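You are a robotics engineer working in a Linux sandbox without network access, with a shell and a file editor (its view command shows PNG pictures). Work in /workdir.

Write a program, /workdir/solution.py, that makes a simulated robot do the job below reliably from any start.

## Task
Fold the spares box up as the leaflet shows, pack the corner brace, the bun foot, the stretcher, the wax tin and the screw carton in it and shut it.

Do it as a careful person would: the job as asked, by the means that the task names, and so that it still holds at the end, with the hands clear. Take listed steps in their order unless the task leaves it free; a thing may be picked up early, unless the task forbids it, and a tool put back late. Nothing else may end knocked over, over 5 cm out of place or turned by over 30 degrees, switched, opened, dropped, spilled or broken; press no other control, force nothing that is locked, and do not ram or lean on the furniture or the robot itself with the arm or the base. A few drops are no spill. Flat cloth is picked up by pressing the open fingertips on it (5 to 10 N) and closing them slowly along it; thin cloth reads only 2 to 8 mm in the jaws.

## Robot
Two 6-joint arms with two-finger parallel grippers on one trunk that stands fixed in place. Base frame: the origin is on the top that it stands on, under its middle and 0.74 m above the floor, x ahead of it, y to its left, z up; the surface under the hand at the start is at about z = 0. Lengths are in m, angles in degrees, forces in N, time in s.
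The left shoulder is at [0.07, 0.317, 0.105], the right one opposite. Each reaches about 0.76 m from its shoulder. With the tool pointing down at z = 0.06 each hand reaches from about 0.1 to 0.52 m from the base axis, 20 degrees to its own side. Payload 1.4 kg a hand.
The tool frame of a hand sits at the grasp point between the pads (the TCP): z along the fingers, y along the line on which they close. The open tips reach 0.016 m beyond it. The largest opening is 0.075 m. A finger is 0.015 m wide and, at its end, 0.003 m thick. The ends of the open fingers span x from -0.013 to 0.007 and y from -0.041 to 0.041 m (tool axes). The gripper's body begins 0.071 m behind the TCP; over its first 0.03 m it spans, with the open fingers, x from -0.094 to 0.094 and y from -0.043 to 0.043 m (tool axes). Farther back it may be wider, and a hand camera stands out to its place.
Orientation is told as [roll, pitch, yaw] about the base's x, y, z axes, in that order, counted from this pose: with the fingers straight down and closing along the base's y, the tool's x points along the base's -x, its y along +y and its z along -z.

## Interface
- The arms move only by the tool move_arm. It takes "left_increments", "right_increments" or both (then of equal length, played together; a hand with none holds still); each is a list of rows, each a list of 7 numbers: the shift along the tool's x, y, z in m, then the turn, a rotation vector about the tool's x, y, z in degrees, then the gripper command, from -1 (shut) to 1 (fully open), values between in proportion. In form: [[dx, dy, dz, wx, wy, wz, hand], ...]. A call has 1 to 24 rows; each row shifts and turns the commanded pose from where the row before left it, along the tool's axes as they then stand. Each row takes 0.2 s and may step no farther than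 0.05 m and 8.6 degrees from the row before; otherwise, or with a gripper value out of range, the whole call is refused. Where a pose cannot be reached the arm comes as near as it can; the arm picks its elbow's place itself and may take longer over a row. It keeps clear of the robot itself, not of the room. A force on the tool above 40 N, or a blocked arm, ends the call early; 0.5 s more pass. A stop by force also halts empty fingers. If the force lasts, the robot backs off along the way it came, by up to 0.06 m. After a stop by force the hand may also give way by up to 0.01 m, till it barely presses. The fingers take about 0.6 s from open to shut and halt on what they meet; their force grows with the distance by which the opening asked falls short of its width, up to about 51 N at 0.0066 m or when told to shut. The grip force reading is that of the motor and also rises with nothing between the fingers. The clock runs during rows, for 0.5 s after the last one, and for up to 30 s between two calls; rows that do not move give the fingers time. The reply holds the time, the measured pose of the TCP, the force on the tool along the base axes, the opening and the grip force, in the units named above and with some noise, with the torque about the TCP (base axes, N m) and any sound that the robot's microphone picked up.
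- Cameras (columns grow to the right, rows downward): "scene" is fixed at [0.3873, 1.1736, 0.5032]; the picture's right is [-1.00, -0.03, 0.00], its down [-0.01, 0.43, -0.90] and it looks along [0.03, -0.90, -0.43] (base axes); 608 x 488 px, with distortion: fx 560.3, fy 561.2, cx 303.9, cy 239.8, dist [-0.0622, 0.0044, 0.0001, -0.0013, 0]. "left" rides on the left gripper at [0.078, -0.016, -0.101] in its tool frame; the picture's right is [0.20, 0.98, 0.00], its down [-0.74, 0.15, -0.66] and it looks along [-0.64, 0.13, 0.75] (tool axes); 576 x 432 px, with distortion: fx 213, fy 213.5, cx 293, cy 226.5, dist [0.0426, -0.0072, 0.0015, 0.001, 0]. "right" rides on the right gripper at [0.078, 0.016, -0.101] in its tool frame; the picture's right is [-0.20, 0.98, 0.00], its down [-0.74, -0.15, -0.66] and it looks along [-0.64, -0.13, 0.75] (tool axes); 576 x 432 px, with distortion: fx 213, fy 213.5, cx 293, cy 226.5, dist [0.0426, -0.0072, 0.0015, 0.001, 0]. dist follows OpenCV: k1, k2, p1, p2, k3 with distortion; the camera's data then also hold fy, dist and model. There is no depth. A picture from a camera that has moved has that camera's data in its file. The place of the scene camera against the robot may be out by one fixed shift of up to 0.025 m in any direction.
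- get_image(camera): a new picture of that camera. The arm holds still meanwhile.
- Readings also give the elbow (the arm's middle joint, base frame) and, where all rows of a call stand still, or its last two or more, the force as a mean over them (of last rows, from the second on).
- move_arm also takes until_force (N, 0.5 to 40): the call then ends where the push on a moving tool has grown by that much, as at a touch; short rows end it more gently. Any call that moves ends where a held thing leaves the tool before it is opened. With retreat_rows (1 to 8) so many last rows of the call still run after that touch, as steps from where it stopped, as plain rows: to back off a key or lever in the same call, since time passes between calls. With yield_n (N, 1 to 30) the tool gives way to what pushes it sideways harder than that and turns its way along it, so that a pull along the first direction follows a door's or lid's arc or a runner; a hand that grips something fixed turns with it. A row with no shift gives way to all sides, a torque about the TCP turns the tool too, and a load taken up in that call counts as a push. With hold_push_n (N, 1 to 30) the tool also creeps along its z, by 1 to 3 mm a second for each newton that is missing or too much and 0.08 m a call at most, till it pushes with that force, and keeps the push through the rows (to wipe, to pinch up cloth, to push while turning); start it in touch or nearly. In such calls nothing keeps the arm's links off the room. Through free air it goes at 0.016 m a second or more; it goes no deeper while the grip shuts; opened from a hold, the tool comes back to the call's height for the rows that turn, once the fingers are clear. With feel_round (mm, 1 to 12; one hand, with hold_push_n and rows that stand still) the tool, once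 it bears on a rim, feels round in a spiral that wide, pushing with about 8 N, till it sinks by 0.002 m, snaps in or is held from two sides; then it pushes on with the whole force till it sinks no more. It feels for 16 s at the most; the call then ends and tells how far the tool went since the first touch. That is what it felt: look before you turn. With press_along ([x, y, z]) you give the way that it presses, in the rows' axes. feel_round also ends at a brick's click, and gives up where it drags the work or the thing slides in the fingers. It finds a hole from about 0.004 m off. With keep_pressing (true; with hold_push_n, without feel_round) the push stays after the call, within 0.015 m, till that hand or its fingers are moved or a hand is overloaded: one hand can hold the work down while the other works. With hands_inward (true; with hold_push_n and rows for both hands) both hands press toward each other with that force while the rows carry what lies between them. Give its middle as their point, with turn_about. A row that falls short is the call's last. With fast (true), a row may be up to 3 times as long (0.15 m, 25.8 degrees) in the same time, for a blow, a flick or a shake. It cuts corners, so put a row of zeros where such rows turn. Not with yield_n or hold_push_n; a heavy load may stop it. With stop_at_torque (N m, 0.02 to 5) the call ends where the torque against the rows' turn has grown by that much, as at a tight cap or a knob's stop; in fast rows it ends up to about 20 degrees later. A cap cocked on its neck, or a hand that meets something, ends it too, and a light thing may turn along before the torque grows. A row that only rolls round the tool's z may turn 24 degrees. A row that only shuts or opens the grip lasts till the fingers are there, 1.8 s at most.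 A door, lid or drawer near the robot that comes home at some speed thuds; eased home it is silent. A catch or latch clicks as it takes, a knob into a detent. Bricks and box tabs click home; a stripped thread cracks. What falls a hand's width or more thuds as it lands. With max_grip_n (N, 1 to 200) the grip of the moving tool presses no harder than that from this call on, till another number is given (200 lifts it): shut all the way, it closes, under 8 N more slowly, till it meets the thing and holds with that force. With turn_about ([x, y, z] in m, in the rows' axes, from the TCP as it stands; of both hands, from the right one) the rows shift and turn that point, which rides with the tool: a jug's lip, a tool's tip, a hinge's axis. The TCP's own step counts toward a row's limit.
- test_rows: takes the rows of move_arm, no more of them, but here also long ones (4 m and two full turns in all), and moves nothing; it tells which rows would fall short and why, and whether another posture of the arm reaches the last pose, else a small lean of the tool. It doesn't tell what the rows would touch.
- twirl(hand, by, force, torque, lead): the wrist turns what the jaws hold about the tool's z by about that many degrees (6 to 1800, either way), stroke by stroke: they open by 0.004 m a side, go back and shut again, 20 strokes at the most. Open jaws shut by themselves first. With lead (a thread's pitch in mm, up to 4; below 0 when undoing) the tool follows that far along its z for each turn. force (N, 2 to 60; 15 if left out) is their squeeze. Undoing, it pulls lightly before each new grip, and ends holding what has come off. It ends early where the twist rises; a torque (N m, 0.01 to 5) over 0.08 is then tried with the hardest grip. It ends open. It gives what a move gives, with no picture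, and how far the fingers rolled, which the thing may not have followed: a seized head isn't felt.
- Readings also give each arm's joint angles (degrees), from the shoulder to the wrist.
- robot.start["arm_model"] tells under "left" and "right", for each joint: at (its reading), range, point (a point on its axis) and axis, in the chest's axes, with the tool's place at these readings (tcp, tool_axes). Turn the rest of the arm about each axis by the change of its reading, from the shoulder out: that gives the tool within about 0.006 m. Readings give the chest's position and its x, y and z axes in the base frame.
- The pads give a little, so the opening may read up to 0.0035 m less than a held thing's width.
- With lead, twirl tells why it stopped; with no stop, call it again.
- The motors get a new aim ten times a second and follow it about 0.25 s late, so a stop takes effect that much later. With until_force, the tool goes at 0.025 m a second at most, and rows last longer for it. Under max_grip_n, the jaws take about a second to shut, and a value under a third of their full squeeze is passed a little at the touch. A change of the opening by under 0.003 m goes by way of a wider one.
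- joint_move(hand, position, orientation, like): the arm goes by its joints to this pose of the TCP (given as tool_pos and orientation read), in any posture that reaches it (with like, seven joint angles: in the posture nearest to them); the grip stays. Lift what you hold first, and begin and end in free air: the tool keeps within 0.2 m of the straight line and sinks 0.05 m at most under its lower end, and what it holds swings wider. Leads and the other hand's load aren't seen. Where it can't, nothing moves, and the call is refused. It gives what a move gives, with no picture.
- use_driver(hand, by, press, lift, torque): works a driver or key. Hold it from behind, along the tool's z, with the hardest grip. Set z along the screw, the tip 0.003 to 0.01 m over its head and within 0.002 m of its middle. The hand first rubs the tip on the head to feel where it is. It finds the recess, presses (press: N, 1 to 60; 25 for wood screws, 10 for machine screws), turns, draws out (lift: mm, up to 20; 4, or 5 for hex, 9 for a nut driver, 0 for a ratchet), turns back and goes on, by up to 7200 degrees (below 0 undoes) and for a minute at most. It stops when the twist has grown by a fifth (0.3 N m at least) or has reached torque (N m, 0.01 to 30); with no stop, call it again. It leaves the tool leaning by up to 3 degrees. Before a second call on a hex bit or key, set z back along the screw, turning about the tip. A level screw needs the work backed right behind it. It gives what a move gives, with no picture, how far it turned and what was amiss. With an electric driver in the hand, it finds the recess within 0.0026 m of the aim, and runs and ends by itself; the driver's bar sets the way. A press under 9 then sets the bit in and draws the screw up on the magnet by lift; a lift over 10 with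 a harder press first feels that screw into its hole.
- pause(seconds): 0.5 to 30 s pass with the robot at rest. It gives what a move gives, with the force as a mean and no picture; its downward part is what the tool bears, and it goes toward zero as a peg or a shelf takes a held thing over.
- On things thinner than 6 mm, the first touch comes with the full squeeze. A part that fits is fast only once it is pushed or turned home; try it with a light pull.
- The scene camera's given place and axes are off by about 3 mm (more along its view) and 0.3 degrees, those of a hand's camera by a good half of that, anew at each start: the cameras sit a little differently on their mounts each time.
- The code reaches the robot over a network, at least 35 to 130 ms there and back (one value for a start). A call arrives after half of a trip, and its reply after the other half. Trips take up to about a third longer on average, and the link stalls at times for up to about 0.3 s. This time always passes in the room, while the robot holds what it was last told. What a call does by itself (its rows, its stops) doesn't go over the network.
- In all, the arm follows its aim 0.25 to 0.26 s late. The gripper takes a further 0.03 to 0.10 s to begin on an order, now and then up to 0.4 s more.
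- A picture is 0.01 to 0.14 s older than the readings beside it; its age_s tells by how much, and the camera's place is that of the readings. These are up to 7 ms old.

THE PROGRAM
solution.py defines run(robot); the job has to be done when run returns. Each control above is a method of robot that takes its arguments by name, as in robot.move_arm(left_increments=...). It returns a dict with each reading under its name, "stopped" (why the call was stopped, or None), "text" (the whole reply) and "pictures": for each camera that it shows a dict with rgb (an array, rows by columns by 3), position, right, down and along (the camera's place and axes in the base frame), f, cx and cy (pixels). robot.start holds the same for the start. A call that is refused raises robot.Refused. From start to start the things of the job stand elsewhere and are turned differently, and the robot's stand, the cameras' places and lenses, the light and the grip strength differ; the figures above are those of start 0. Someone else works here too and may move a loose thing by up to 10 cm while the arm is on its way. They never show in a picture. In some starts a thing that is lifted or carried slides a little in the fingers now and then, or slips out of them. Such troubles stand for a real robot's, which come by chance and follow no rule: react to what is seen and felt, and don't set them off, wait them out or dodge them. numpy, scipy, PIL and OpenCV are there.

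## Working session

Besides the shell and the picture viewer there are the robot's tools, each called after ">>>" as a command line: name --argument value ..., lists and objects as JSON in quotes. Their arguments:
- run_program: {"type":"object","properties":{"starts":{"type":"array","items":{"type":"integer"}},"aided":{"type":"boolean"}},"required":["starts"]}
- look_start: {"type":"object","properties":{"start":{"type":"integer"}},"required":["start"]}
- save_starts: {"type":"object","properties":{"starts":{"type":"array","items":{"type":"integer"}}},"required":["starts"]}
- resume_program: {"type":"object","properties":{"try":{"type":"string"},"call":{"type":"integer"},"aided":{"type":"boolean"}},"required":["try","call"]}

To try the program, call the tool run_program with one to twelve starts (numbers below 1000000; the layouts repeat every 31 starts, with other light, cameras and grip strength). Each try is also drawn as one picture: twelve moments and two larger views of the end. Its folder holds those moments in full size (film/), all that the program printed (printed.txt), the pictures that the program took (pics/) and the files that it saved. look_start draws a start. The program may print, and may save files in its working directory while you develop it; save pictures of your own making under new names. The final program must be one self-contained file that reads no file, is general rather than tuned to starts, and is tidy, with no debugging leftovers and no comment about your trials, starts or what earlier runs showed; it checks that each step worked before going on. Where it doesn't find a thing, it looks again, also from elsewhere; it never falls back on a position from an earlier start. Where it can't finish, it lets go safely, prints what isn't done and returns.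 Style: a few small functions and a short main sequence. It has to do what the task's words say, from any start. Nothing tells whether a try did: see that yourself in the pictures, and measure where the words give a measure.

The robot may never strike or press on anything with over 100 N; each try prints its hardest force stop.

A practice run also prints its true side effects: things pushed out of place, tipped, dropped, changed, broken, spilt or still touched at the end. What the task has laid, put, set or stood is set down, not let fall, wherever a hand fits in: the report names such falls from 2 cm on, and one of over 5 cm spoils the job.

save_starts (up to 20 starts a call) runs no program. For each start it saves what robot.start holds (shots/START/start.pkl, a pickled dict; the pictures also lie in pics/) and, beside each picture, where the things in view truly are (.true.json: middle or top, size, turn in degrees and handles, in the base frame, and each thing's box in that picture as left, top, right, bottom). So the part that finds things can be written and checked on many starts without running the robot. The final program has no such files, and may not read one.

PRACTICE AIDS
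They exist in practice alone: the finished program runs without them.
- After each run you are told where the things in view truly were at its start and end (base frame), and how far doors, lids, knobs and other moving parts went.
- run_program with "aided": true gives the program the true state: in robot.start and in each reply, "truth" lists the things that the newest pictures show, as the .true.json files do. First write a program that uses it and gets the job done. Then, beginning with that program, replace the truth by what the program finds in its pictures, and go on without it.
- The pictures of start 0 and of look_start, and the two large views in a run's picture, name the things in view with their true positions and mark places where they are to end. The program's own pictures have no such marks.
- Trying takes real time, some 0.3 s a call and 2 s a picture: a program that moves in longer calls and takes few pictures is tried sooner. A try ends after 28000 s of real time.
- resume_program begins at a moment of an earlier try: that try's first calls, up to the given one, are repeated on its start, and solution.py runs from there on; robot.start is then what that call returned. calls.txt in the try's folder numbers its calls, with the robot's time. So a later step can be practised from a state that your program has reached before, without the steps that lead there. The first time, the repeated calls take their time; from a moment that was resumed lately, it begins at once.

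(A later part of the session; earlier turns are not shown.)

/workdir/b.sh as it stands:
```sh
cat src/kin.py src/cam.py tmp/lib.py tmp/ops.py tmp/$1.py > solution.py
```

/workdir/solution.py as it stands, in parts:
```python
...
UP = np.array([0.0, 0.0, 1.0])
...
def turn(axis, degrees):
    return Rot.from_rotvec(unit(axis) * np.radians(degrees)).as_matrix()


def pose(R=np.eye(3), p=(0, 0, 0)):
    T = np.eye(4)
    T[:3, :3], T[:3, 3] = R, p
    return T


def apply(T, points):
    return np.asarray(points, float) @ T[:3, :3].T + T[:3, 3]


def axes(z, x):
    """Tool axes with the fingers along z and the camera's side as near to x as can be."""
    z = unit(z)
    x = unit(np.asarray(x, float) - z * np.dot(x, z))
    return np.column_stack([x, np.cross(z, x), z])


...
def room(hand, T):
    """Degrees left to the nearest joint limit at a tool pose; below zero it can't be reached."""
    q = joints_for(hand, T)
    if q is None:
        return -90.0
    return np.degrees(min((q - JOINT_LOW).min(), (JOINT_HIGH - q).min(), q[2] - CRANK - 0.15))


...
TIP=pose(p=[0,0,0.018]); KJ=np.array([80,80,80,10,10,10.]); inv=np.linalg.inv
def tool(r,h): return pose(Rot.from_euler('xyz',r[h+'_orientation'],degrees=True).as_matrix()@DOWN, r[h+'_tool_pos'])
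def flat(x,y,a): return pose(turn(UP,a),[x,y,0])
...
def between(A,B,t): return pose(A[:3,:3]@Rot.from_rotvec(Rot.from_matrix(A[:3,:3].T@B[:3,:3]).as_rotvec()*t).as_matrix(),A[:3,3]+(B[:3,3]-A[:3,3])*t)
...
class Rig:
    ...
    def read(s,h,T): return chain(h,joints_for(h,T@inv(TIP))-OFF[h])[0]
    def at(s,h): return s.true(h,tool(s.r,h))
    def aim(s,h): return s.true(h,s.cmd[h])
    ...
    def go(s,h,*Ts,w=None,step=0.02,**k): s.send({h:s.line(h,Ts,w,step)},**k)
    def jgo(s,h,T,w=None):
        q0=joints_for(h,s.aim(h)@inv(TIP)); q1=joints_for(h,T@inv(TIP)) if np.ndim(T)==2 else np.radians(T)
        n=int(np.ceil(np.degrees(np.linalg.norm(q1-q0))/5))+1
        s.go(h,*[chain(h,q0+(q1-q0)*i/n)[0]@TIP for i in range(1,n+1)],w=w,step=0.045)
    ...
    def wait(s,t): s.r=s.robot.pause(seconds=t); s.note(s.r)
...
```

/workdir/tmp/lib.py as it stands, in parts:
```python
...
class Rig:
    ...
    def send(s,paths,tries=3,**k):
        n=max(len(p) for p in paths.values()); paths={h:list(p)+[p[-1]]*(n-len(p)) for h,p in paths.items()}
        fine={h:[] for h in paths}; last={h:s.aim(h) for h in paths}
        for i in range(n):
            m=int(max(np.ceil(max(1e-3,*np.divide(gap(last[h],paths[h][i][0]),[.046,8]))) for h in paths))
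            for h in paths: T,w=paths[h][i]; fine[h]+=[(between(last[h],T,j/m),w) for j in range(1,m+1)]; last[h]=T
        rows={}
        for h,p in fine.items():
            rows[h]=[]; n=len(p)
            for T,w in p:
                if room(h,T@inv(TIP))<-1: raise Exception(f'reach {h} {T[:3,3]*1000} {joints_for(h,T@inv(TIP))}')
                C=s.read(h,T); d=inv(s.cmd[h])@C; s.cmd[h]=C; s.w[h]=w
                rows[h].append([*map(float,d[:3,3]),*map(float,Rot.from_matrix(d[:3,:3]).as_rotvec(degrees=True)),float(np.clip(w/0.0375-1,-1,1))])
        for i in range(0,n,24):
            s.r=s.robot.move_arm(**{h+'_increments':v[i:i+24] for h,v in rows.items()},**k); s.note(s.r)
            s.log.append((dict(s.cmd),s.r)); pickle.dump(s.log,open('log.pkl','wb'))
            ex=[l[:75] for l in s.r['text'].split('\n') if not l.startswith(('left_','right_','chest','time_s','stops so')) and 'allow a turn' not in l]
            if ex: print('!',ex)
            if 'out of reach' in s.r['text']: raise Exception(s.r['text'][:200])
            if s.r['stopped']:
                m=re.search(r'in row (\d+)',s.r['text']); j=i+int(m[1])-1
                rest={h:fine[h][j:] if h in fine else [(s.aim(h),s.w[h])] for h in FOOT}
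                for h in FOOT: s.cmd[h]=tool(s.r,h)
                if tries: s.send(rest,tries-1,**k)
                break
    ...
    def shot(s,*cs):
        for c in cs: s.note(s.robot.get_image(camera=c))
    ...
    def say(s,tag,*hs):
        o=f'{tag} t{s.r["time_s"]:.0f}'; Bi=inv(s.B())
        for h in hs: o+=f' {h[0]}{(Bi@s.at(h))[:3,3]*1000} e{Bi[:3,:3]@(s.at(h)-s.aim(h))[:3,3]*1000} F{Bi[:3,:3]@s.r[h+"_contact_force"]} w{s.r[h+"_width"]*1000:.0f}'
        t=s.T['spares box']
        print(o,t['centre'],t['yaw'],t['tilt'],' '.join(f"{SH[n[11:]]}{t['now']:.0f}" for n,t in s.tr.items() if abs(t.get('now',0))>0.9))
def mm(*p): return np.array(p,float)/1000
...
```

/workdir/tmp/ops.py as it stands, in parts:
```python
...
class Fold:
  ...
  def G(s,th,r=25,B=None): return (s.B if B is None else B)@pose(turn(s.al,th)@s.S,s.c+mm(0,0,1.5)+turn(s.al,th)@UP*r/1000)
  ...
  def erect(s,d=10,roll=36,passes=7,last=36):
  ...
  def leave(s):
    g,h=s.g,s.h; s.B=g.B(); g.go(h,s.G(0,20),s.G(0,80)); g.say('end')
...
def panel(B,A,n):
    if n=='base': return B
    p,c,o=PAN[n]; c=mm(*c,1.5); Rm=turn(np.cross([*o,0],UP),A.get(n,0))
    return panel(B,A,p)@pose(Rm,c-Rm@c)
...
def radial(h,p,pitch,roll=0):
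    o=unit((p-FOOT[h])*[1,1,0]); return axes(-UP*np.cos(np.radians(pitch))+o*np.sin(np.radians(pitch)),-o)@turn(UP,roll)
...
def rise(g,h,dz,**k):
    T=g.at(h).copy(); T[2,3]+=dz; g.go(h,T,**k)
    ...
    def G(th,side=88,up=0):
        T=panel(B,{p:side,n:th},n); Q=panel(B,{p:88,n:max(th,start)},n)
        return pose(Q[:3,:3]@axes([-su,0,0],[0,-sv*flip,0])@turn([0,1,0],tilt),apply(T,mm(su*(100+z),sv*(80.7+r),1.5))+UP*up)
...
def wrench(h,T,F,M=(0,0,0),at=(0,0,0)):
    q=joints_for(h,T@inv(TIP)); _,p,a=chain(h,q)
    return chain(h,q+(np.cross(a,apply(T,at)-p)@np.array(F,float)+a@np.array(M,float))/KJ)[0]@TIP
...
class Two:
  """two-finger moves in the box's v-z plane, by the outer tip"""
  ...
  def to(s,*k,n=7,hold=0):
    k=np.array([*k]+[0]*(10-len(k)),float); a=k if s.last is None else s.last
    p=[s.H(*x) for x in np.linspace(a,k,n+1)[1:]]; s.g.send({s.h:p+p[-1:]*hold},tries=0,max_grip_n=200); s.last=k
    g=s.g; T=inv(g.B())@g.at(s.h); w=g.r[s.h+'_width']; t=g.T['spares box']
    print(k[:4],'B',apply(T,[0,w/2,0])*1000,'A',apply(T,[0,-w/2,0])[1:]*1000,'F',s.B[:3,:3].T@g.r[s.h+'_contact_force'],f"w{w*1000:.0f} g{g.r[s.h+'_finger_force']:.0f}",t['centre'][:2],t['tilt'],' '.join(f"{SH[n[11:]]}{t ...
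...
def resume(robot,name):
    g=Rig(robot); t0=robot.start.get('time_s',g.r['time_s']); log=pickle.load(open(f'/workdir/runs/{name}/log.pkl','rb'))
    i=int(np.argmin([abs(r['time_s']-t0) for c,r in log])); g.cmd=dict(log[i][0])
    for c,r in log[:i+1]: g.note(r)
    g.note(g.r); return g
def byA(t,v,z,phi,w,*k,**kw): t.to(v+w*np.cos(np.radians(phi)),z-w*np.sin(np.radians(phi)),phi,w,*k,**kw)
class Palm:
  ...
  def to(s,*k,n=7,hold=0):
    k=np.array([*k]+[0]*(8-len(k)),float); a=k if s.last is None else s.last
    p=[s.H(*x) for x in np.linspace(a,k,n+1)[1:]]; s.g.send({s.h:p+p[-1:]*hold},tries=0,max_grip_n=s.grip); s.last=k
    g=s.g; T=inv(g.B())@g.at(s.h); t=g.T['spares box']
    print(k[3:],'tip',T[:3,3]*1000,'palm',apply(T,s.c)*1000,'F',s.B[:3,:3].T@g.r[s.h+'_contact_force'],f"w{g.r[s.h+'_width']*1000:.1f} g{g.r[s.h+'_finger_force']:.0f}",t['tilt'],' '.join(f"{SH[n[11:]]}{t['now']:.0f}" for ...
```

>>> resume_program --try "030_start0" --call 197 --aided true

```text
start 0: the program ran to its end; ended at 460 s after 28 calls; force stops 1, the hardest at 41 N; side effects: spares front is still touched; spares inner is still touched; spares lid is still touched; picture: runs/036_start0/film.png
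truly, at the start (base frame, m): spares box middle [0.322, 0.347, 0.002], turned 147.0 degrees; corner brace middle [0.435, 0.632, 0.016], turned -178.0 degrees; spares box inside top [0.321, 0.346, 0.003], turned 147.0 degrees; bun foot middle [0.523, 0.565, 0.014], turned -6.0 degrees; stretcher middle [0.657, 0.497, 0.011], turned -155.0 degrees; wax tin middle [0.284, -0.018, 0.011], turned -149.0 degrees; screw carton middle [0.14, -0.204, 0.013], turned -78.0 degrees; spares box right front ear middle [0.275, 0.509, 0.002], turned to -0.0 degrees (shut 90.0, open 0.0); spares box right side middle [0.215, 0.417, 0.002], turned to 0.0 degrees (shut 90.0, open 0.0); spares box right back ear middle [0.156, 0.325, 0.002], turned to 0.0 degrees (shut 90.0, open 0.0); tape measure middle [0.198, -0.071, 0.019], turned -49.0 degrees; spares box front wall middle [0.382, 0.439, 0.002], turned to -0.0 degrees (shut 90.0, open 0.0); spares box wall top middle [0.397, 0.463, 0.002], turned to -0.0 degrees (shut 90.0, open 0.0); spares box inner wall middle [0.413, 0.487, 0.002], turned to -0.0 degrees (shut 90.0, open 0.0); spares box back wall middle [0.262, 0.255, 0.002], turned to -0.0 degrees (shut 90.0, open 0.0); spares box right lid wing middle [0.105, 0.229, 0.002], turned to 0.0 degrees (shut 90.0, open 0.0)
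truly, at the end (base frame, m): spares box middle [0.283, 0.307, 0.034], turned 137.0 degrees; corner brace middle [0.435, 0.632, 0.016], turned -178.0 degrees; spares box inside top [0.282, 0.305, 0.035], turned 137.0 degrees; bun foot middle [0.523, 0.565, 0.014], turned -6.0 degrees; stretcher middle [0.657, 0.497, 0.011], turned -155.0 degrees; wax tin middle [0.288, -0.029, 0.011], turned -141.0 degrees; screw carton middle [0.14, -0.204, 0.013], turned -78.0 degrees; spares box front wall middle [0.334, 0.362, 0.081], turned to 89.0 degrees (shut 90.0, open 0.0); spares box inner wall middle [0.322, 0.349, 0.085], turned to 112.2 degrees (shut 90.0, open 0.0); spares box wall top middle [0.328, 0.355, 0.107], turned to 41.4 degrees (shut 90.0, open 0.0); spares box lid middle [0.141, 0.152, 0.003], turned to 8.6 degrees (shut 90.0, open 0.0); spares box left lid wing middle [0.224, 0.07, 0.003], turned to 0.4 degrees (shut 90.0, open 0.0); spares box left front ear middle [0.385, 0.309, 0.081], turned to 89.5 degrees (shut 90.0, open 0.0); spares box back wall middle [0.211, 0.228, 0.008], turned to 5.8 degrees (shut 90.0, open 0.0); spares box lid flap middle [0.073, 0.078, 0.002], turned to 0.8 degrees (shut 90.0, open 0.0); spares box left back ear middle [0.276, 0.188, 0.037], turned to 74.6 degrees (shut 90.0, open 0.0)
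truly, parts that move: spares box right front ear turns from 90 (shut) to 0 (open) degrees: -0 at the start, -0 to 90 on the way, 90 at the end; spares box right side turns from 90 (shut) to 0 (open) degrees: 0 at the start, 0 to 87.9 on the way, 86.9 at the end; spares box right back ear turns from 90 (shut) to 0 (open) degrees: 0 at the start, 0 to 0 on the way, 0 at the end; spares box front wall turns from 90 (shut) to 0 (open) degrees: -0 at the start, -0 to 90.6 on the way, 89 at the end; spares box wall top turns from 90 (shut) to 0 (open) degrees: -0 at the start, -0 to 59.5 on the way, 41.4 at the end; spares box inner wall turns from 90 (shut) to 0 (open) degrees: -0 at the start, -0 to 129.3 on the way, 112.2 at the end; spares box back wall turns from 90 (shut) to 0 (open) degrees: -0 at the start, -0.2 to 5.8 on the way, 5.8 at the end; spares box right lid wing turns from 90 (shut) to 0 (open) degrees: 0 at the start, 0 to 0 on the way, 0 at the end
21.9] A [60.9 21.9] F [-0.9 -7.9  2.2] w0 g35 [0.312, 0.28] 0 FW90 IW128 LFE90 RFE90 RS86 WT18
[ 90.5  73.6 -60.   55. ] B [-4.1 89.  66.9] A [60.8 19.6] F [-0.2 -6.2 -1. ] w55 g1 [0.312, 0.28] 0 FW90 IW129 LFE90 RFE90 WT19
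[118.  24.   0.  55.] B [ -2.5 119.2  25.8] A [63.9 25.1] F [-1.4 -5.8  0. ] w55 g2 [0.312, 0.28] 0 FW90 IW129 LFE90 RFE90 WT16
! ['stopped in row 7 (left hand): the held thing left the tool; the commanded p']
[86. 22.  0. 24.] B [-2.5 88.8 26.4] A [62.8 26.8] F [ 0.2 -3.   0.9] w26 g5 [0.311, 0.279] 0 FW90 IW129 LFE90 RFE90 WT15
! ['stopped in row 3 (left hand): the held thing left the tool; the commanded p']
[  0. -10.   0.   0.   0.] tip [-1.8 77.4 26.7] palm [ 75.3  79.4 130.6] F [-0.1 -0.5  0.7] w21.1 g3 0 FW90 IW127 WT25
! ['stopped in row 3 (left hand): the held thing left the tool; the commanded p']
[ 0. 10.  0.  0.  0.] tip [-4.6 77.3 26.2] palm [ 73.   80.4 129.7] F [-1.1 -0.7 -0.4] w22.3 g10 0 FW90 IW126 WT24
[ 0. 15.  0.  0.  0.] tip [-11.2  78.3  22.5] palm [100.1  74.8  88.5] F [ 1.5 -0.3  7.5] w20.4 g6 0 FW90 IW125 WT33
[ 0. 15.  0.  0.  0.] tip [-10.2  83.4  20.9] palm [101.9  81.   85.5] F [1.8 0.7 5.8] w8.6 g33 0 FW91 IW121 WT58
[ 0. 20.  0.  0.  0.] tip [-10.2  82.2  21.5] palm [106.6  80.5  77.2] F [0.7 0.2 7.2] w8.5 g33 0 FW90 IW120 WT59
[ 0. 25.  0.  0.  5.] tip [-11.9  82.8  21.9] palm [110.   80.4  65.2] F [ 2.   0.6 11.7] w8.6 g33 0 FW90 IW120 WT59
[ 0. 25.  0.  0. 15.] tip [-13.3  82.5  20.2] palm [109.2  79.4  62. ] F [ 4.4  1.  21.3] w8.7 g33 0 FW90 IW120 WT59
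[ 0. 25.  0.  0. 25.] tip [-14.1  81.7  17.3] palm [108.8  78.8  57.7] F [ 4.8  1.7 29.5] w8.6 g33 0 FW90 IW120 WT59
[ 0. 25.  0.  0. 30.] tip [-14.3  81.7  16.9] palm [108.7  78.7  57.1] F [ 5.4  1.2 33.7] w8.6 g33 0 FW90 IW120 WT59
[ 0. 25.  0.  0. 33.] tip [-14.5  81.7  16.6] palm [108.6  78.9  56.6] F [ 5.3  2.  35.6] w8.6 g34 0 FW90 IW120 WT59
! ['stopped in row 4 (left hand): the force on the tool passed its limit at 41 ']
[ 0. 25.  0.  0. 36.] tip [-13.3  83.   24.7] palm [109.6  82.   65.5] F [0.2 0.3 1.5] w8.5 g32 1 FW90 IW120 WT59
[ 0. 20.  0.  0.  0.] tip [-11.1  83.4  20.8] palm [110.3  82.5  65.7] F [4.5 0.2 9.1] w8.4 g32 0 FW90 IW120 WT60
[ 0. 15.  0.  0.  0.] tip [-10.6  72.7   3.6] palm [104.3  74.1  63.2] F [0.4 0.9 0.5] w30.2 g2 0 FW89 IW110 WT43
[0. 0. 0. 0. 0.] tip [-7.1 69.1 58.5] palm [ 88.7  76.  145.3] F [-1.4 -0.2 -1.4] w30.2 g2 15 BW6 FW89 IW112 WT41
free t460 [0.283, 0.307, 0.034] 137.0 15 FW89 IW112 WT41 LID9 LFE90 BW6 LBE75
```

```bash
cd /workdir && sed -i 's/tries=0,//' tmp/ops.py && sed -i "s/if tries: s.send(rest,tries-1,\*\*k)/if tries and 'held thing' in s.r['text']: s.send(rest,tries-1,**k)/; s/tries=3/tries=8/" tmp/lib.py && cat > tmp/exp7.py <<'EOF'
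def run(robot):
    g=resume(robot,'030_start0'); t=Two(g,tilt=-10)
    t.to(60,24,-15,0,5,-2,n=3); t=Two(g,u=-75,tilt=5); t.to(60,26,-30,0,3,-1);  t.u=-60; t.to(62,28,-45,0,3,-1); t.to(63,28,-60,0,3,-1)
    byA(t,63,26,-60,55,0,0,3,-1); byA(t,63,24,0,55,0,0,3,-1); t.to(86,14,0,28,0,0,2,-2); g.shot('left')
    p=Palm(g); p.c=mm(-94,0,-89); p.w=.026; p.grip=200
    p.to(-60,74,12,0,12,0,-3); p.w=0; p.to(-60,81,12,0,12,hold=8); g.shot('left')
    p.w=.0105; p.to(-60,81,12,0,18); p.to(-60,81,12,0,25,0,0,5); g.shot('left','scene')
    for P in (15,25,29,32,34): p.to(-60,81,11,0,25,0,0,P,n=3,hold=10)
    g.shot('left','scene')
    p.to(-60,81,12,0,20); p.w=.03; p.to(-60,76,12,0,15); g.say('free'); g.shot('scene','left')
EOF
sh b.sh exp7
```

```text
(no output)
```

>>> resume_program --try "030_start0" --call 197 --aided true

```text
start 0: the program ran to its end; ended at 463 s after 28 calls; force stops 0; side effects: spares front is still touched; spares inner is still touched; spares lid is still touched; picture: runs/037_start0/film.png
truly, at the start (base frame, m): spares box middle [0.322, 0.347, 0.002], turned 147.0 degrees; corner brace middle [0.435, 0.632, 0.016], turned -178.0 degrees; spares box inside top [0.321, 0.346, 0.003], turned 147.0 degrees; bun foot middle [0.523, 0.565, 0.014], turned -6.0 degrees; stretcher middle [0.657, 0.497, 0.011], turned -155.0 degrees; wax tin middle [0.284, -0.018, 0.011], turned -149.0 degrees; screw carton middle [0.14, -0.204, 0.013], turned -78.0 degrees; spares box right front ear middle [0.275, 0.509, 0.002], turned to -0.0 degrees (shut 90.0, open 0.0); spares box right side middle [0.215, 0.417, 0.002], turned to 0.0 degrees (shut 90.0, open 0.0); spares box right back ear middle [0.156, 0.325, 0.002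], turned to 0.0 degrees (shut 90.0, open 0.0); tape measure middle [0.198, -0.071, 0.019], turned -49.0 degrees; spares box front wall middle [0.382, 0.439, 0.002], turned to -0.0 degrees (shut 90.0, open 0.0); spares box wall top middle [0.397, 0.463, 0.002], turned to -0.0 degrees (shut 90.0, open 0.0); spares box inner wall middle [0.413, 0.487, 0.002], turned to -0.0 degrees (shut 90.0, open 0.0); spares box back wall middle [0.262, 0.255, 0.002], turned to -0.0 degrees (shut 90.0, open 0.0); spares box right lid wing middle [0.105, 0.229, 0.002], turned to 0.0 degrees (shut 90.0, open 0.0)
truly, at the end (base frame, m): spares box middle [0.309, 0.283, 0.002], turned 141.0 degrees; corner brace middle [0.435, 0.632, 0.016], turned -178.0 degrees; spares box inside top [0.308, 0.282, 0.003], turned 141.0 degrees; bun foot middle [0.523, 0.565, 0.014], turned -6.0 degrees; stretcher middle [0.657, 0.497, 0.011], turned -155.0 degrees; wax tin middle [0.288, -0.029, 0.011], turned -141.0 degrees; screw carton middle [0.14, -0.204, 0.013], turned -78.0 degrees; spares box right front ear middle [0.304, 0.392, 0.028], turned to 89.4 degrees (shut 90.0, open 0.0); spares box lid middle [0.173, 0.118, 0.001], turned to 0.1 degrees (shut 90.0, open 0.0); spares box inner wall middle [0.352, 0.336, 0.034], turned to 101.5 degrees (shut 90.0, open 0.0); spares box front wall middle [0.363, 0.349, 0.027], turned to 88.3 degrees (shut 90.0, open 0.0); spares box wall top middle [0.361, 0.347, 0.055], turned to 52.9 degrees (shut 90.0, open 0.0); spares box right side middle [0.23, 0.348, 0.027], turned to 87.6 degrees (shut 90.0, open 0.0); spares box back wall middle [0.239, 0.198, 0.002], turned to -0.1 degrees (shut 90.0, open 0.0); spares box lid flap middle [0.11, 0.04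, 0.002], turned to 0.2 degrees (shut 90.0, open 0.0); spares box left lid wing middle [0.261, 0.041, 0.002], turned to 0.3 degrees (shut 90.0, open 0.0)
truly, parts that move: spares box right front ear turns from 90 (shut) to 0 (open) degrees: -0 at the start, -0 to 90 on the way, 89.4 at the end; spares box right side turns from 90 (shut) to 0 (open) degrees: 0 at the start, 0 to 88.3 on the way, 87.6 at the end; spares box right back ear turns from 90 (shut) to 0 (open) degrees: 0 at the start, 0 to 0 on the way, 0 at the end; spares box front wall turns from 90 (shut) to 0 (open) degrees: -0 at the start, -0 to 90.6 on the way, 88.3 at the end; spares box wall top turns from 90 (shut) to 0 (open) degrees: -0 at the start, -0 to 69.9 on the way, 52.9 at the end; spares box inner wall turns from 90 (shut) to 0 (open) degrees: -0 at the start, -0 to 130.7 on the way, 101.5 at the end; spares box back wall turns from 90 (shut) to 0 (open) degrees: -0 at the start, -0.5 to 0.3 on the way, -0.1 at the end; spares box right lid wing turns from 90 (shut) to 0 (open) degrees: 0 at the start, 0 to 0.3 on the way, 0.3 at the end
[ 60.  24. -15.   0.] B [-7.1 57.3 22.6] A [57.3 22.6] F [-1.5 -6.2  2. ] w0 g35 [0.312, 0.28] 0 FW90 IW126 LFE90 RFE90 RS86 WT15
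[ 60.  26. -30.   0.] B [-49.7  63.7  29. ] A [63.7 29. ] F [ 2.4 -3.7  2.1] w0 g35 [0.31, 0.283] 0 FW90 IW129 RFE90 RS86 WT13
[ 62.  28. -45.   0.] B [-49.6  63.7  29. ] A [63.7 29. ] F [ 1.7 -3.6  2. ] w0 g35 [0.31, 0.283] 0 FW90 IW129 RFE90 RS86 WT12
[ 63.  28. -60.   0.] B [-49.8  63.9  28.4] A [63.9 28.4] F [ 1.  -4.5  1.6] w0 g35 [0.31, 0.283] 0 FW90 IW130 RFE90 RS87 WT12
[ 90.5  73.6 -60.   55. ] B [-53.5  89.6  70.7] A [61.8 22.9] F [ 1.5 -3.8  0.6] w55 g0 [0.31, 0.283] 0 FW90 IW130 RFE90 RS87 WT15
[118.  24.   0.  55.] B [-54.6 117.7  24.5] A [62.2 24.2] F [-1.1 -4.3  0.4] w56 g2 [0.31, 0.283] 0 FW90 IW131 RFE90 RS87 WT13
! ['stopped in row 7 (left hand): the held thing left the tool; the commanded p']
[86. 14.  0. 28.] B [-54.5  90.6  16.8] A [62.3 16.3] F [-0.2 -1.6  2.6] w28 g1 [0.309, 0.283] 0 FW90 IW128 RFE90 RS87 WT21
! ['stopped in row 4 (left hand): the held thing left the tool; the commanded p']
[ 0. 12.  0. -3.  0.] tip [-56.1  75.6  15.2] palm [52.9 74.9 85.1] F [-0.3  0.2  5.6] w25.9 g3 0 FW90 IW128 WT26
[ 0. 12.  0.  0.  0.] tip [-57.4  83.7  14.9] palm [52.3 82.2 83.7] F [-0.7 -0.8  2.2] w8.4 g47 0 FW91 IW122 WT57
[ 0. 18.  0.  0.  0.] tip [-59.5  81.6  12.8] palm [57.1 81.4 69. ] F [-0.6 -0.9  0.6] w11.3 g6 0 FW90 IW121 WT54
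[ 0. 25.  0.  0.  5.] tip [-61.6  81.8  18.6] palm [60.7 81.3 61. ] F [-4.  -1.4 10. ] w11.6 g6 0 FW90 IW120 WT55
[ 0. 25.  0.  0. 15.] tip [-61.4  82.4  18.3] palm [61.1 81.2 60.1] F [-2.7  1.1 18.9] w11.1 g4 0 FW90 IW119 WT57
[ 0. 25.  0.  0. 25.] tip [-63.9  80.7  14.7] palm [59.5 79.  53.9] F [-2.3  0.2 25.5] w11.1 g4 0 FW90 IW108 WT69
[ 0. 25.  0.  0. 29.] tip [-64.1  80.7  14.5] palm [59.4 79.4 53.3] F [-1.2  0.5 29.2] w11.0 g4 0 FW90 IW107 WT70
[ 0. 25.  0.  0. 32.] tip [-64.1  80.8  14.2] palm [59.4 79.3 53. ] F [-0.3  0.8 32.9] w11.0 g3 0 FW90 IW107 WT70
[ 0. 25.  0.  0. 34.] tip [-64.1  81.   14.1] palm [59.4 79.5 52.7] F [ 0.2  0.2 35.2] w11.0 g3 0 FW90 IW107 WT70
[ 0. 20.  0.  0.  0.] tip [-61.3  82.8  12.9] palm [58.2 81.5 62.7] F [0.3 0.8 1.9] w10.7 g2 0 FW90 IW113 WT65
[ 0. 15.  0.  0.  0.] tip [-61.1  74.5  12.3] palm [53.2 74.3 73. ] F [ 0.9 -0.9  1.7] w29.9 g1 0 FW88 IW102 WT53
free t462 [0.309, 0.283, 0.002] 141.0 0 RFE89 IW102 FW88 WT53 RS88
```

```bash
cd /workdir && tail -12 runs/037_start0/calls.txt && cat > tmp/exp7.py <<'EOF'
def run(robot):
    g=resume(robot,'037_start0')
    p=Palm(g); p.c=mm(-94,0,-89); p.w=0
    for p.grip in (6,10,15,20,30,50): p.to(-60,81,11,0,25,0,0,32,n=1,hold=10)
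    g.shot('left','scene')
    p.w=.0095; p.to(-60,81,11,0,25,0,0,32,n=1,hold=10)
    p.to(-60,81,12,0,20); p.w=.03; p.to(-60,76,12,0,15); g.say('free'); g.shot('scene','left')
EOF
sh b.sh exp7
```

```text
214 442.6 s get_image
215 445.8 s move_arm
216 449.0 s move_arm
217 452.2 s move_arm
218 455.3 s move_arm
219 458.5 s move_arm
220 458.5 s get_image
221 458.6 s get_image
222 460.6 s move_arm
223 462.5 s move_arm
224 462.6 s get_image
225 462.6 s get_image
```

>>> resume_program --try "037_start0" --call 218 --aided true

```text
start 0: the program ran to its end; ended at 479 s after 13 calls; force stops 0; side effects: spares lid is still touched; picture: runs/038_start0/film.png
truly, at the start (base frame, m): spares box middle [0.322, 0.347, 0.002], turned 147.0 degrees; corner brace middle [0.435, 0.632, 0.016], turned -178.0 degrees; spares box inside top [0.321, 0.346, 0.003], turned 147.0 degrees; bun foot middle [0.523, 0.565, 0.014], turned -6.0 degrees; stretcher middle [0.657, 0.497, 0.011], turned -155.0 degrees; wax tin middle [0.284, -0.018, 0.011], turned -149.0 degrees; screw carton middle [0.14, -0.204, 0.013], turned -78.0 degrees; spares box right front ear middle [0.275, 0.509, 0.002], turned to -0.0 degrees (shut 90.0, open 0.0); spares box right side middle [0.215, 0.417, 0.002], turned to 0.0 degrees (shut 90.0, open 0.0); spares box right back ear middle [0.156, 0.325, 0.002], turned to 0.0 degrees (shut 90.0, open 0.0); tape measure middle [0.198, -0.071, 0.019], turned -49.0 degrees; spares box front wall middle [0.382, 0.439, 0.002], turned to -0.0 degrees (shut 90.0, open 0.0); spares box wall top middle [0.397, 0.463, 0.002], turned to -0.0 degrees (shut 90.0, open 0.0); spares box inner wall middle [0.413, 0.487, 0.002], turned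 to -0.0 degrees (shut 90.0, open 0.0); spares box back wall middle [0.262, 0.255, 0.002], turned to -0.0 degrees (shut 90.0, open 0.0); spares box right lid wing middle [0.105, 0.229, 0.002], turned to 0.0 degrees (shut 90.0, open 0.0)
truly, at the end (base frame, m): spares box middle [0.309, 0.283, 0.002], turned 141.0 degrees; corner brace middle [0.435, 0.632, 0.016], turned -178.0 degrees; spares box inside top [0.308, 0.282, 0.003], turned 141.0 degrees; bun foot middle [0.523, 0.565, 0.014], turned -6.0 degrees; stretcher middle [0.657, 0.497, 0.011], turned -155.0 degrees; wax tin middle [0.288, -0.029, 0.011], turned -141.0 degrees; screw carton middle [0.14, -0.204, 0.013], turned -78.0 degrees; spares box right front ear middle [0.304, 0.392, 0.027], turned to 89.6 degrees (shut 90.0, open 0.0); spares box lid middle [0.173, 0.118, 0.001], turned to 0.2 degrees (shut 90.0, open 0.0); spares box inner wall middle [0.358, 0.343, 0.028], turned to 92.1 degrees (shut 90.0, open 0.0); spares box front wall middle [0.362, 0.348, 0.027], turned to 89.4 degrees (shut 90.0, open 0.0); spares box wall top middle [0.36, 0.346, 0.053], turned to 87.1 degrees (shut 90.0, open 0.0); spares box right side middle [0.23, 0.348, 0.027], turned to 89.2 degrees (shut 90.0, open 0.0); spares box back wall middle [0.239, 0.198, 0.002], turned to -0.3 degrees (shut 90.0, open 0.0); spares box lid flap middle [0.11, 0.04, 0.002], turned to 0.2 degrees (shut 90.0, open 0.0); spares box left lid wing middle [0.261, 0.041, 0.002], turned to 0.3 degrees (shut 90.0, open 0.0)
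truly, parts that move: spares box right front ear turns from 90 (shut) to 0 (open) degrees: -0 at the start, -0 to 90 on the way, 89.6 at the end; spares box right side turns from 90 (shut) to 0 (open) degrees: 0 at the start, 0 to 89.2 on the way, 89.2 at the end; spares box right back ear turns from 90 (shut) to 0 (open) degrees: 0 at the start, 0 to 0 on the way, 0 at the end; spares box front wall turns from 90 (shut) to 0 (open) degrees: -0 at the start, -0 to 90.6 on the way, 89.4 at the end; spares box wall top turns from 90 (shut) to 0 (open) degrees: -0 at the start, -0 to 89.3 on the way, 87.1 at the end; spares box inner wall turns from 90 (shut) to 0 (open) degrees: -0 at the start, -0 to 130.7 on the way, 92.1 at the end; spares box back wall turns from 90 (shut) to 0 (open) degrees: -0 at the start, -1.8 to 0.3 on the way, -0.3 at the end; spares box right lid wing turns from 90 (shut) to 0 (open) degrees: 0 at the start, 0 to 0.3 on the way, 0.3 at the end
[ 0. 25.  0.  0. 32.] tip [-64.   81.1  14.6] palm [59.5 79.  53.2] F [-1.7  0.2 33.6] w10.1 g21 0 FW90 IW108 WT70
[ 0. 25.  0.  0. 32.] tip [-64.   81.2  14.5] palm [59.6 78.9 53.1] F [-1.7  0.5 33.6] w10.0 g20 0 FW90 IW108 WT70
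[ 0. 25.  0.  0. 32.] tip [-64.   81.3  14.5] palm [59.5 79.  53.1] F [-2.3  0.  33.7] w9.9 g20 0 FW90 IW108 WT70
[ 0. 25.  0.  0. 32.] tip [-64.   81.3  14.5] palm [59.5 79.  53.1] F [-2.1 -0.1 32.8] w9.8 g20 0 FW90 IW109 WT70
[ 0. 25.  0.  0. 32.] tip [-64.1  81.9  14.4] palm [59.4 78.9 53. ] F [-2.5 -1.8 33. ] w9.0 g28 0 BW-2 FW90 IW110 WT70
[ 0. 25.  0.  0. 32.] tip [-64.1  81.9  14.4] palm [59.4 78.7 53. ] F [-3.7  0.2 33.6] w8.8 g51 0 BW-2 FW90 IW110 WT71
! ['heard: click, click']
[ 0. 25.  0.  0. 32.] tip [-64.6  82.   12.9] palm [59.1 78.8 50.8] F [-2.5 -1.1 32. ] w10.1 g3 0 BW-1 FW90 IW91 WT89
[ 0. 20.  0.  0.  0.] tip [-61.1  83.5  12.5] palm [58.4 83.  62.3] F [1.1 2.3 1. ] w9.9 g2 0 FW90 IW92 WT88
[ 0. 15.  0.  0.  0.] tip [-58.9  77.4  10. ] palm [55.  76.9 71.5] F [ 0.   0.4 -1. ] w29.9 g0 0 FW89 IW92 WT87
free t479 [0.309, 0.283, 0.002] 141.0 0 RFE90 IW92 FW89 WT87 RS89
```

```bash
cd /workdir && tail -4 runs/038_start0/calls.txt && cat >> tmp/ops.py <<'EOF'
def carryf(g,B1,approach=True):
    B=g.B(); G=lambda B,z: B@pose(axes([0,0,-1],[-1,0,0])@turn([0,1,0],-15),mm(0,81,z))
    if approach: g.jgo(L,G(B,85),w=.05)
    g.go(L,G(B,28)); g.go(L,G(B,28),w=0,max_grip_n=200)
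    g.go(L,*[G(between(B,B1,t),28) for t in np.linspace(0,1,16)]); g.go(L,g.aim(L),w=.04); g.go(L,G(B1,65)@pose(turn([1,0,0],-15))); g.say('carried')
def parkR(g):
    rise(g,R,.06); g.jgo(R,[65,25,75,70,0,0]); g.jgo(R,[35,-15,85,70,0,0])
EOF
cat > tmp/exp7.py <<'EOF'
def run(robot):
    g=resume(robot,'038_start0'); parkR(g)
    carryf(g,g.B()@flat(.02,.165,8),False); g.shot('scene')
    f=Fold(g,L,'lid flap',-1,-15); print(f.S[:,0]); f.erect(last=45); f.leave(); g.shot('left','scene')
    f=Fold(g,L,'left lid wing',1,-15); print(f.S[:,0]); f.erect(last=52); f.leave(); g.shot('left','scene')
EOF
sh b.sh exp7; cat tmp/exp3.py | head -20; cat runs/018_start0/solution.py | tail -12
```

```text
228 476.7 s move_arm
229 478.7 s move_arm
230 478.7 s get_image
231 478.8 s get_image
def run(robot):
    g=Rig(robot); B=g.B(); L,R='left','right'
    g.jgo(R,[25,-15,85,70,0,0]); g.jgo(R,[65,25,75,70,0,0]); g.shot('right')
    erect(g,L,'left side',1,(20,30,40)); g.wait(20); g.say('waited'); g.shot('left','scene')
    erect(g,L,'right side',-1,(35,)); g.shot('left','scene')
    w2=(d*sd(th)+2)/sd(th-p1)
    s.sweep(d,3,p1,75,w2,FA,14); s.rep(f'over{th}'); s.sweep(d,p1,3,w2,75,12); g.go(h,P(d,10,3,75)); s.rep('open'); print()
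  def leave(s):
    g,h=s.g,s.h; s.B=g.B(); g.go(h,s.G(0,20),s.G(0,80)); g.say('end')
  def carry(s,B1):
    g,h=s.g,s.h; s.B=g.B(); g.jgo(h,s.G(0,80),w=.05); g.go(h,s.G(0)); g.go(h,s.G(0),w=0,max_grip_n=200)
    g.go(h,*[s.G(0,B=between(s.B,B1,t)) for t in np.linspace(0,1,12)]); g.go(h,g.aim(h),w=.04); g.go(h,s.G(0,80,B1)); g.say('carried')
L,R='left','right'
def run(robot):
    g=Rig(robot); g.shot('left'); h=L
    f=Fold(g,L,'right side',-1); f.erect(); f.over(160); f.leave(); g.shot('right')
    f=Fold(g,L,'left side',1); g.jgo(L,f.G(0,80)); g.go(L,f.G(0,20)); f.over(150); f.leave(); g.shot('scene','left')
```

```bash
cd /workdir && cat > tmp/exp7.py <<'EOF'
def run(robot):
    g=resume(robot,'038_start0'); parkR(g)
    carryf(g,g.B()@flat(.02,.17,0),False); g.shot('scene')
    f=Fold(g,L,'lid flap',1,-10); g.jgo(L,f.G(0,80)); g.shot('left'); f.erect(last=48); f.leave(); g.shot('left')
    f=Fold(g,L,'left lid wing',1,0); g.jgo(L,f.G(0,80)); g.shot('left'); f.erect(last=55); f.leave(); g.shot('left')
    f=Fold(g,L,'right lid wing',-1,0); g.jgo(L,f.G(0,80)); g.shot('left'); f.erect(last=45); f.leave(); g.shot('left','scene')
EOF
sh b.sh exp7
```

```text
(no output)
```

>>> resume_program --try "038_start0" --call 229 --aided true

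```text
start 0: the program crashed; ended at 658 s after 78 calls; force stops 0; side effects: spares lid is still touched; picture: runs/039_start0/film.png
truly, at the start (base frame, m): spares box middle [0.322, 0.347, 0.002], turned 147.0 degrees; corner brace middle [0.435, 0.632, 0.016], turned -178.0 degrees; spares box inside top [0.321, 0.346, 0.003], turned 147.0 degrees; bun foot middle [0.523, 0.565, 0.014], turned -6.0 degrees; stretcher middle [0.657, 0.497, 0.011], turned -155.0 degrees; wax tin middle [0.284, -0.018, 0.011], turned -149.0 degrees; screw carton middle [0.14, -0.204, 0.013], turned -78.0 degrees; spares box right front ear middle [0.275, 0.509, 0.002], turned to -0.0 degrees (shut 90.0, open 0.0); spares box right side middle [0.215, 0.417, 0.002], turned to 0.0 degrees (shut 90.0, open 0.0); spares box right back ear middle [0.156, 0.325, 0.002], turned to 0.0 degrees (shut 90.0, open 0.0); tape measure middle [0.198, -0.071, 0.019], turned -49.0 degrees; spares box front wall middle [0.382, 0.439, 0.002], turned to -0.0 degrees (shut 90.0, open 0.0); spares box wall top middle [0.397, 0.463, 0.002], turned to -0.0 degrees (shut 90.0, open 0.0); spares box inner wall middle [0.413, 0.487, 0.002], turned to -0.0 degrees (shut 90.0, open 0.0); spares box back wall middle [0.262, 0.255, 0.002], turned to -0.0 degrees (shut 90.0, open 0.0); spares box right lid wing middle [0.105, 0.229, 0.002], turned to 0.0 degrees (shut 90.0, open 0.0)
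truly, at the end (base frame, m): spares box middle [0.418, 0.381, 0.002], turned 141.0 degrees; corner brace middle [0.435, 0.632, 0.016], turned -178.0 degrees; spares box inside top [0.417, 0.379, 0.003], turned 141.0 degrees; bun foot middle [0.523, 0.565, 0.014], turned -6.0 degrees; stretcher middle [0.657, 0.497, 0.011], turned -155.0 degrees; wax tin middle [0.288, -0.029, 0.011], turned -141.0 degrees; spares box right lid wing middle [0.2, 0.277, 0.02], turned to 70.3 degrees (shut 90.0, open 0.0); spares box lid middle [0.283, 0.214, 0.002], turned to 0.0 degrees (shut 90.0, open 0.0); spares box right back ear middle [0.304, 0.359, 0.028], turned to 74.1 degrees (shut 90.0, open 0.0); spares box lid flap middle [0.23, 0.148, 0.022], turned to 73.4 degrees (shut 90.0, open 0.0); spares box back wall middle [0.349, 0.295, 0.002], turned to -0.1 degrees (shut 90.0, open 0.0); spares box right side middle [0.339, 0.445, 0.027], turned to 88.9 degrees (shut 90.0, open 0.0); spares box left lid wing middle [0.36, 0.148, 0.021], turned to 75.9 degrees (shut 90.0, open 0.0); spares box left back ear middle [0.42, 0.265, 0.028], turned to 74.4 degrees (shut 90.0, open 0.0); tape measure middle [0.198, -0.071, 0.019], turned -49.0 degrees; spares box right front ear middle [0.412, 0.489, 0.028], turned to 89.6 degrees (shut 90.0, open 0.0)
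truly, parts that move: spares box right front ear turns from 90 (shut) to 0 (open) degrees: -0 at the start, -0 to 89.6 on the way, 89.6 at the end; spares box right side turns from 90 (shut) to 0 (open) degrees: 0 at the start, 0 to 89.2 on the way, 88.9 at the end; spares box right back ear turns from 90 (shut) to 0 (open) degrees: 0 at the start, 0 to 74.3 on the way, 74.1 at the end; spares box front wall turns from 90 (shut) to 0 (open) degrees: -0 at the start, -0 to 90 on the way, 89.5 at the end; spares box wall top turns from 90 (shut) to 0 (open) degrees: -0 at the start, -0 to 89.3 on the way, 83.2 at the end; spares box inner wall turns from 90 (shut) to 0 (open) degrees: -0 at the start, -0 to 109.6 on the way, 95.9 at the end; spares box back wall turns from 90 (shut) to 0 (open) degrees: -0 at the start, -1.8 to 0.1 on the way, -0.1 at the end; spares box right lid wing turns from 90 (shut) to 0 (open) degrees: 0 at the start, 0 to 126 on the way, 70.3 at the end
|touch3 d9 z1 p-5 w53 g1 F5  |down-1 d8 z-3 p-3 w53 g0 F26  |sq d9 z-4 p-2 w51 g19 F24 LW1 |roll d6 z-4 p35 w36 g0 F15 LW8 |back d1 z-2 p-2 w45 g4 F24 LW8 
|sq d3 z-3 p-2 w44 g17 F23 LW8 |roll d2 z-5 p35 w39 g17 F19 LW47 |back d-3 z-2 p-1 w44 g0 F24 LW19 
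|sq d-1 z-4 p-2 w39 g18 F23 LW19 |roll d2 z-5 p35 w37 g16 F19 LW58 |back d-3 z-2 p-1 w44 g0 F24 LW27 
|sq d-0 z-3 p-2 w36 g18 F23 LW30 |roll d2 z-3 p35 w29 g16 F20 LW75 |back d-0 z-3 p-2 w44 g1 F23 LW38 
|sq d1 z-3 p-4 w29 g2 F23 LW47 |shut d-1 z-3 p54 w7 g46 F26 LW134 |open d-1 z-1 p1 w75 g0 F13 LW76 
end t613 [0.417, 0.381, 0.002] 141.0 0 LW76 FL74 LBE74 RBE74 LS89
right lid wing
|touch7 d4 z0 p-3 w53 g2 F7  |down-4 d0 z-4 p-0 w52 g0 F28  |sq d2 z-3 p-2 w41 g20 F24  |roll d4 z-1 p37 w39 g20 F19 RW41 |back d-1 z-3 p-1 w44 g0 F23 RW14 
|sq d-0 z-3 p-2 w39 g18 F22 RW14 |roll d3 z-1 p36 w38 g16 F20 RW53 |back d1 z-3 p-1 w44 g1 F22 RW23 
|sq d1 z-2 p-2 w37 g18 F22 RW24 |roll d4 z-1 p36 w35 g18 F22 RW65 |back d0 z-3 p-1 w44 g0 F22 RW30 
|sq d1 z-2 p-3 w28 g4 F22 RW45 |shut d5 z-1 p43 w5 g22 F18 RW126 ! ['left hand out of reach, approached as far as the arm can: row 10 (row 10: t']
Traceback (most recent call last):
  File "solution.py", line 320, in run
    f=Fold(g,L,'right lid wing',-1,0); g.jgo(L,f.G(0,80)); g.shot('left'); f.erect(last=45); f.leave(); g.shot('left','scene')
                                                                           ~~~~~~~^^^^^^^^^
  File "solution.py", line 218, in erect
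    roll=last; s.sweep(d,0,roll,g.r[h+'_width']*1000,2,12,14); s.rep('shut'); s.sweep(d,roll,0,2,75,12); s.rep('open'); g.go(h,P(d,10,0,75)); print()
                                                                              ~~~~~~~^^^^^^^^^^^^^^^^^^
  File "solution.py", line 221, in sweep
    s.g.send({s.h:path+path[-1:]*hold},max_grip_n=200)
    ~~~~~~~~^^^^^^^^^^^^^^^^^^^^^^^^^^^^^^^^^^^^^^^^^^
  File "solution.py", line 150, in send
    if 'out of reach' in s.r['text']: raise Exception(s.r['text'][:200])
                                      ^^^^^^^^^^^^^^^^^^^^^^^^^^^^^^^^^^
Exception: time_s: 658.0
left_tool_pos: [0.175, 0.2909, 0.0205]
left_orientation: [4.4, -1.1, 52.4]
left_contact_force: [0.8, 0.2, 13.0]
left_torque: [-0.32, -0.29, 0.06]
left_width: 0.0747
left_finger_force: 0.
```

```bash
cd /workdir && tail -3 runs/039_start0/calls.txt; head -12 runs/039_start0/printed.txt | cut -c1-330; cat >> tmp/ops.py <<'EOF'
def lidf(B,bw,lid): return panel(B,{'back wall':bw,'lid':lid},'lid')
def liftlid(g,rel=-45,to=80,a=100):
    B=g.B(); G=lambda r,b=22: lidf(B,0,r)@pose(axes([0,0,-1],[0,-1,0])@turn([0,1,0],rel),mm(99,-135-a,b))
    g.jgo(L,G(0,70),w=.04); g.go(L,G(0)); g.go(L,G(0),w=0,max_grip_n=200)
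    for r0,r1 in ((0,30),(30,60),(60,to)): g.go(L,*[wrench(L,G(r),-UP*2,B[:3,:3]@[-.4*min(1,r/20),0,0]) for r in np.linspace(r0,r1,8)]); g.say(f'lid{r1}',L)
    g.wait(2); g.shot('scene'); g.go(L,*[G(r) for r in np.linspace(to,42,8)]); g.go(L,G(42),w=.04); rise(g,L,.05); g.say('free')
EOF
cat > tmp/exp7.py <<'EOF'
def run(robot):
    g=resume(robot,'039_start0'); g.cmd[L]=tool(g.r,L); T=g.at(L); T[:3,3]+=[.015,.01,.01]; g.go(L,T); rise(g,L,.07)
    carryf(g,flat(.335,.27,320)); g.shot('scene'); liftlid(g); g.shot('scene','left')
EOF
sh b.sh exp7; cat > tmp/t.py <<'EOF'
exec(open('solution.py').read())
B=flat(.335,.27,320)
G=lambda r,b=22: lidf(B,0,r)@pose(axes([0,0,-1],[0,-1,0])@turn([0,1,0],-45),mm(99,-235,b))
print([round(room(L,G(r)@inv(TIP))) for r in range(0,140,10)])
for bw,l in((0,45),(45,45),(90,10),(90,37),(90,60),(90,90)):
  p=apply(lidf(B,bw,l),mm(30,-135-120,0)); print(bw,l,p*1000,[round(room(R,pose(radial(R,p,pi),p)@inv(TIP))) for pi in range(30,100,10)])
EOF
python3 tmp/t.py
```

```text
305 650.0 s move_arm
306 655.4 s move_arm
307 658.0 s move_arm
carried t495 [0.421, 0.382, 0.002] 141.0 0 WT83 IW96 FW90 RFE90 RS89 LS89 RBE74 LBE75
lid flap
|touch6 d7 z3 p-4 w54 g1 F7  |down1 d5 z-3 p-1 w54 g0 F27  |sq d6 z-2 p-2 w48 g18 F23  |roll d0 z1 p36 w33 g0 F16 FL13 |back d-3 z-2 p-1 w44 g0 F25 FL10 
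|sq d-1 z-2 p-2 w39 g18 F24 FL9 |roll d2 z1 p35 w39 g16 F23 FL48 |back d-1 z-2 p-1 w46 g0 F26 FL18 
|sq d0 z-2 p-2 w39 g20 F25 FL18 |roll d2 z1 p35 w37 g19 F23 FL58 |back d0 z-3 p-2 w45 g0 F25 FL25 
|sq d0 z-2 p-2 w37 g18 F25 FL25 |roll d2 z2 p35 w34 g17 F22 FL67 |back d-1 z-2 p-1 w45 g0 F24 FL34 
|sq d1 z-2 p-3 w30 g6 F26 FL43 ! ['stopped in row 2 (left hand): the held thing left the tool; the commanded p']
|shut d4 z0 p46 w4 g16 F16 FL131 |open d1 z0 p1 w74 g0 F14 FL74 
end t553 [0.422, 0.382, 0.002] 141.0 0 FL74 RBE74 LBE74 RS89
left lid wing
|touch3 d9 z1 p-5 w53 g1 F5  |down-1 d8 z-3 p-3 w53 g0 F26  |sq d9 z-4 p-2 w51 g19 F24 LW1 |roll d6 z-4 p35 w36 g0 F15 LW8 |back d1 z-2 p-2 w45 g4 F24 LW8 
|sq d3 z-3 p-2 w44 g17 F23 LW8 |roll d2 z-5 p35 w39 g17 F19 LW47 |back d-3 z-2 p-1 w44 g0 F24 LW19 
[-10, 0, 8, 15, 16, 15, 13, 9, 4, -3, -12, -22, -34, -46]
0 45 [216.   81.5  85.2] [49, 61, 49, 37, 26, 17, -12]
45 45 [279.8 157.5 157.4] [21, 43, 63, 70, 57, 47, 33]
90 10 [316.3 201.  170.7] [-90, 17, 46, 65, 73, 60, 40]
90 37 [349.5 240.6 149.1] [-90, -90, 29, 52, 68, 60, 40]
90 60 [370.1 265.2 113.6] [-90, -90, 20, 46, 62, 57, 25]
90 90 [380.9 278.1  53.9] [-90, -90, 25, 48, 62, 49, 19]
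```

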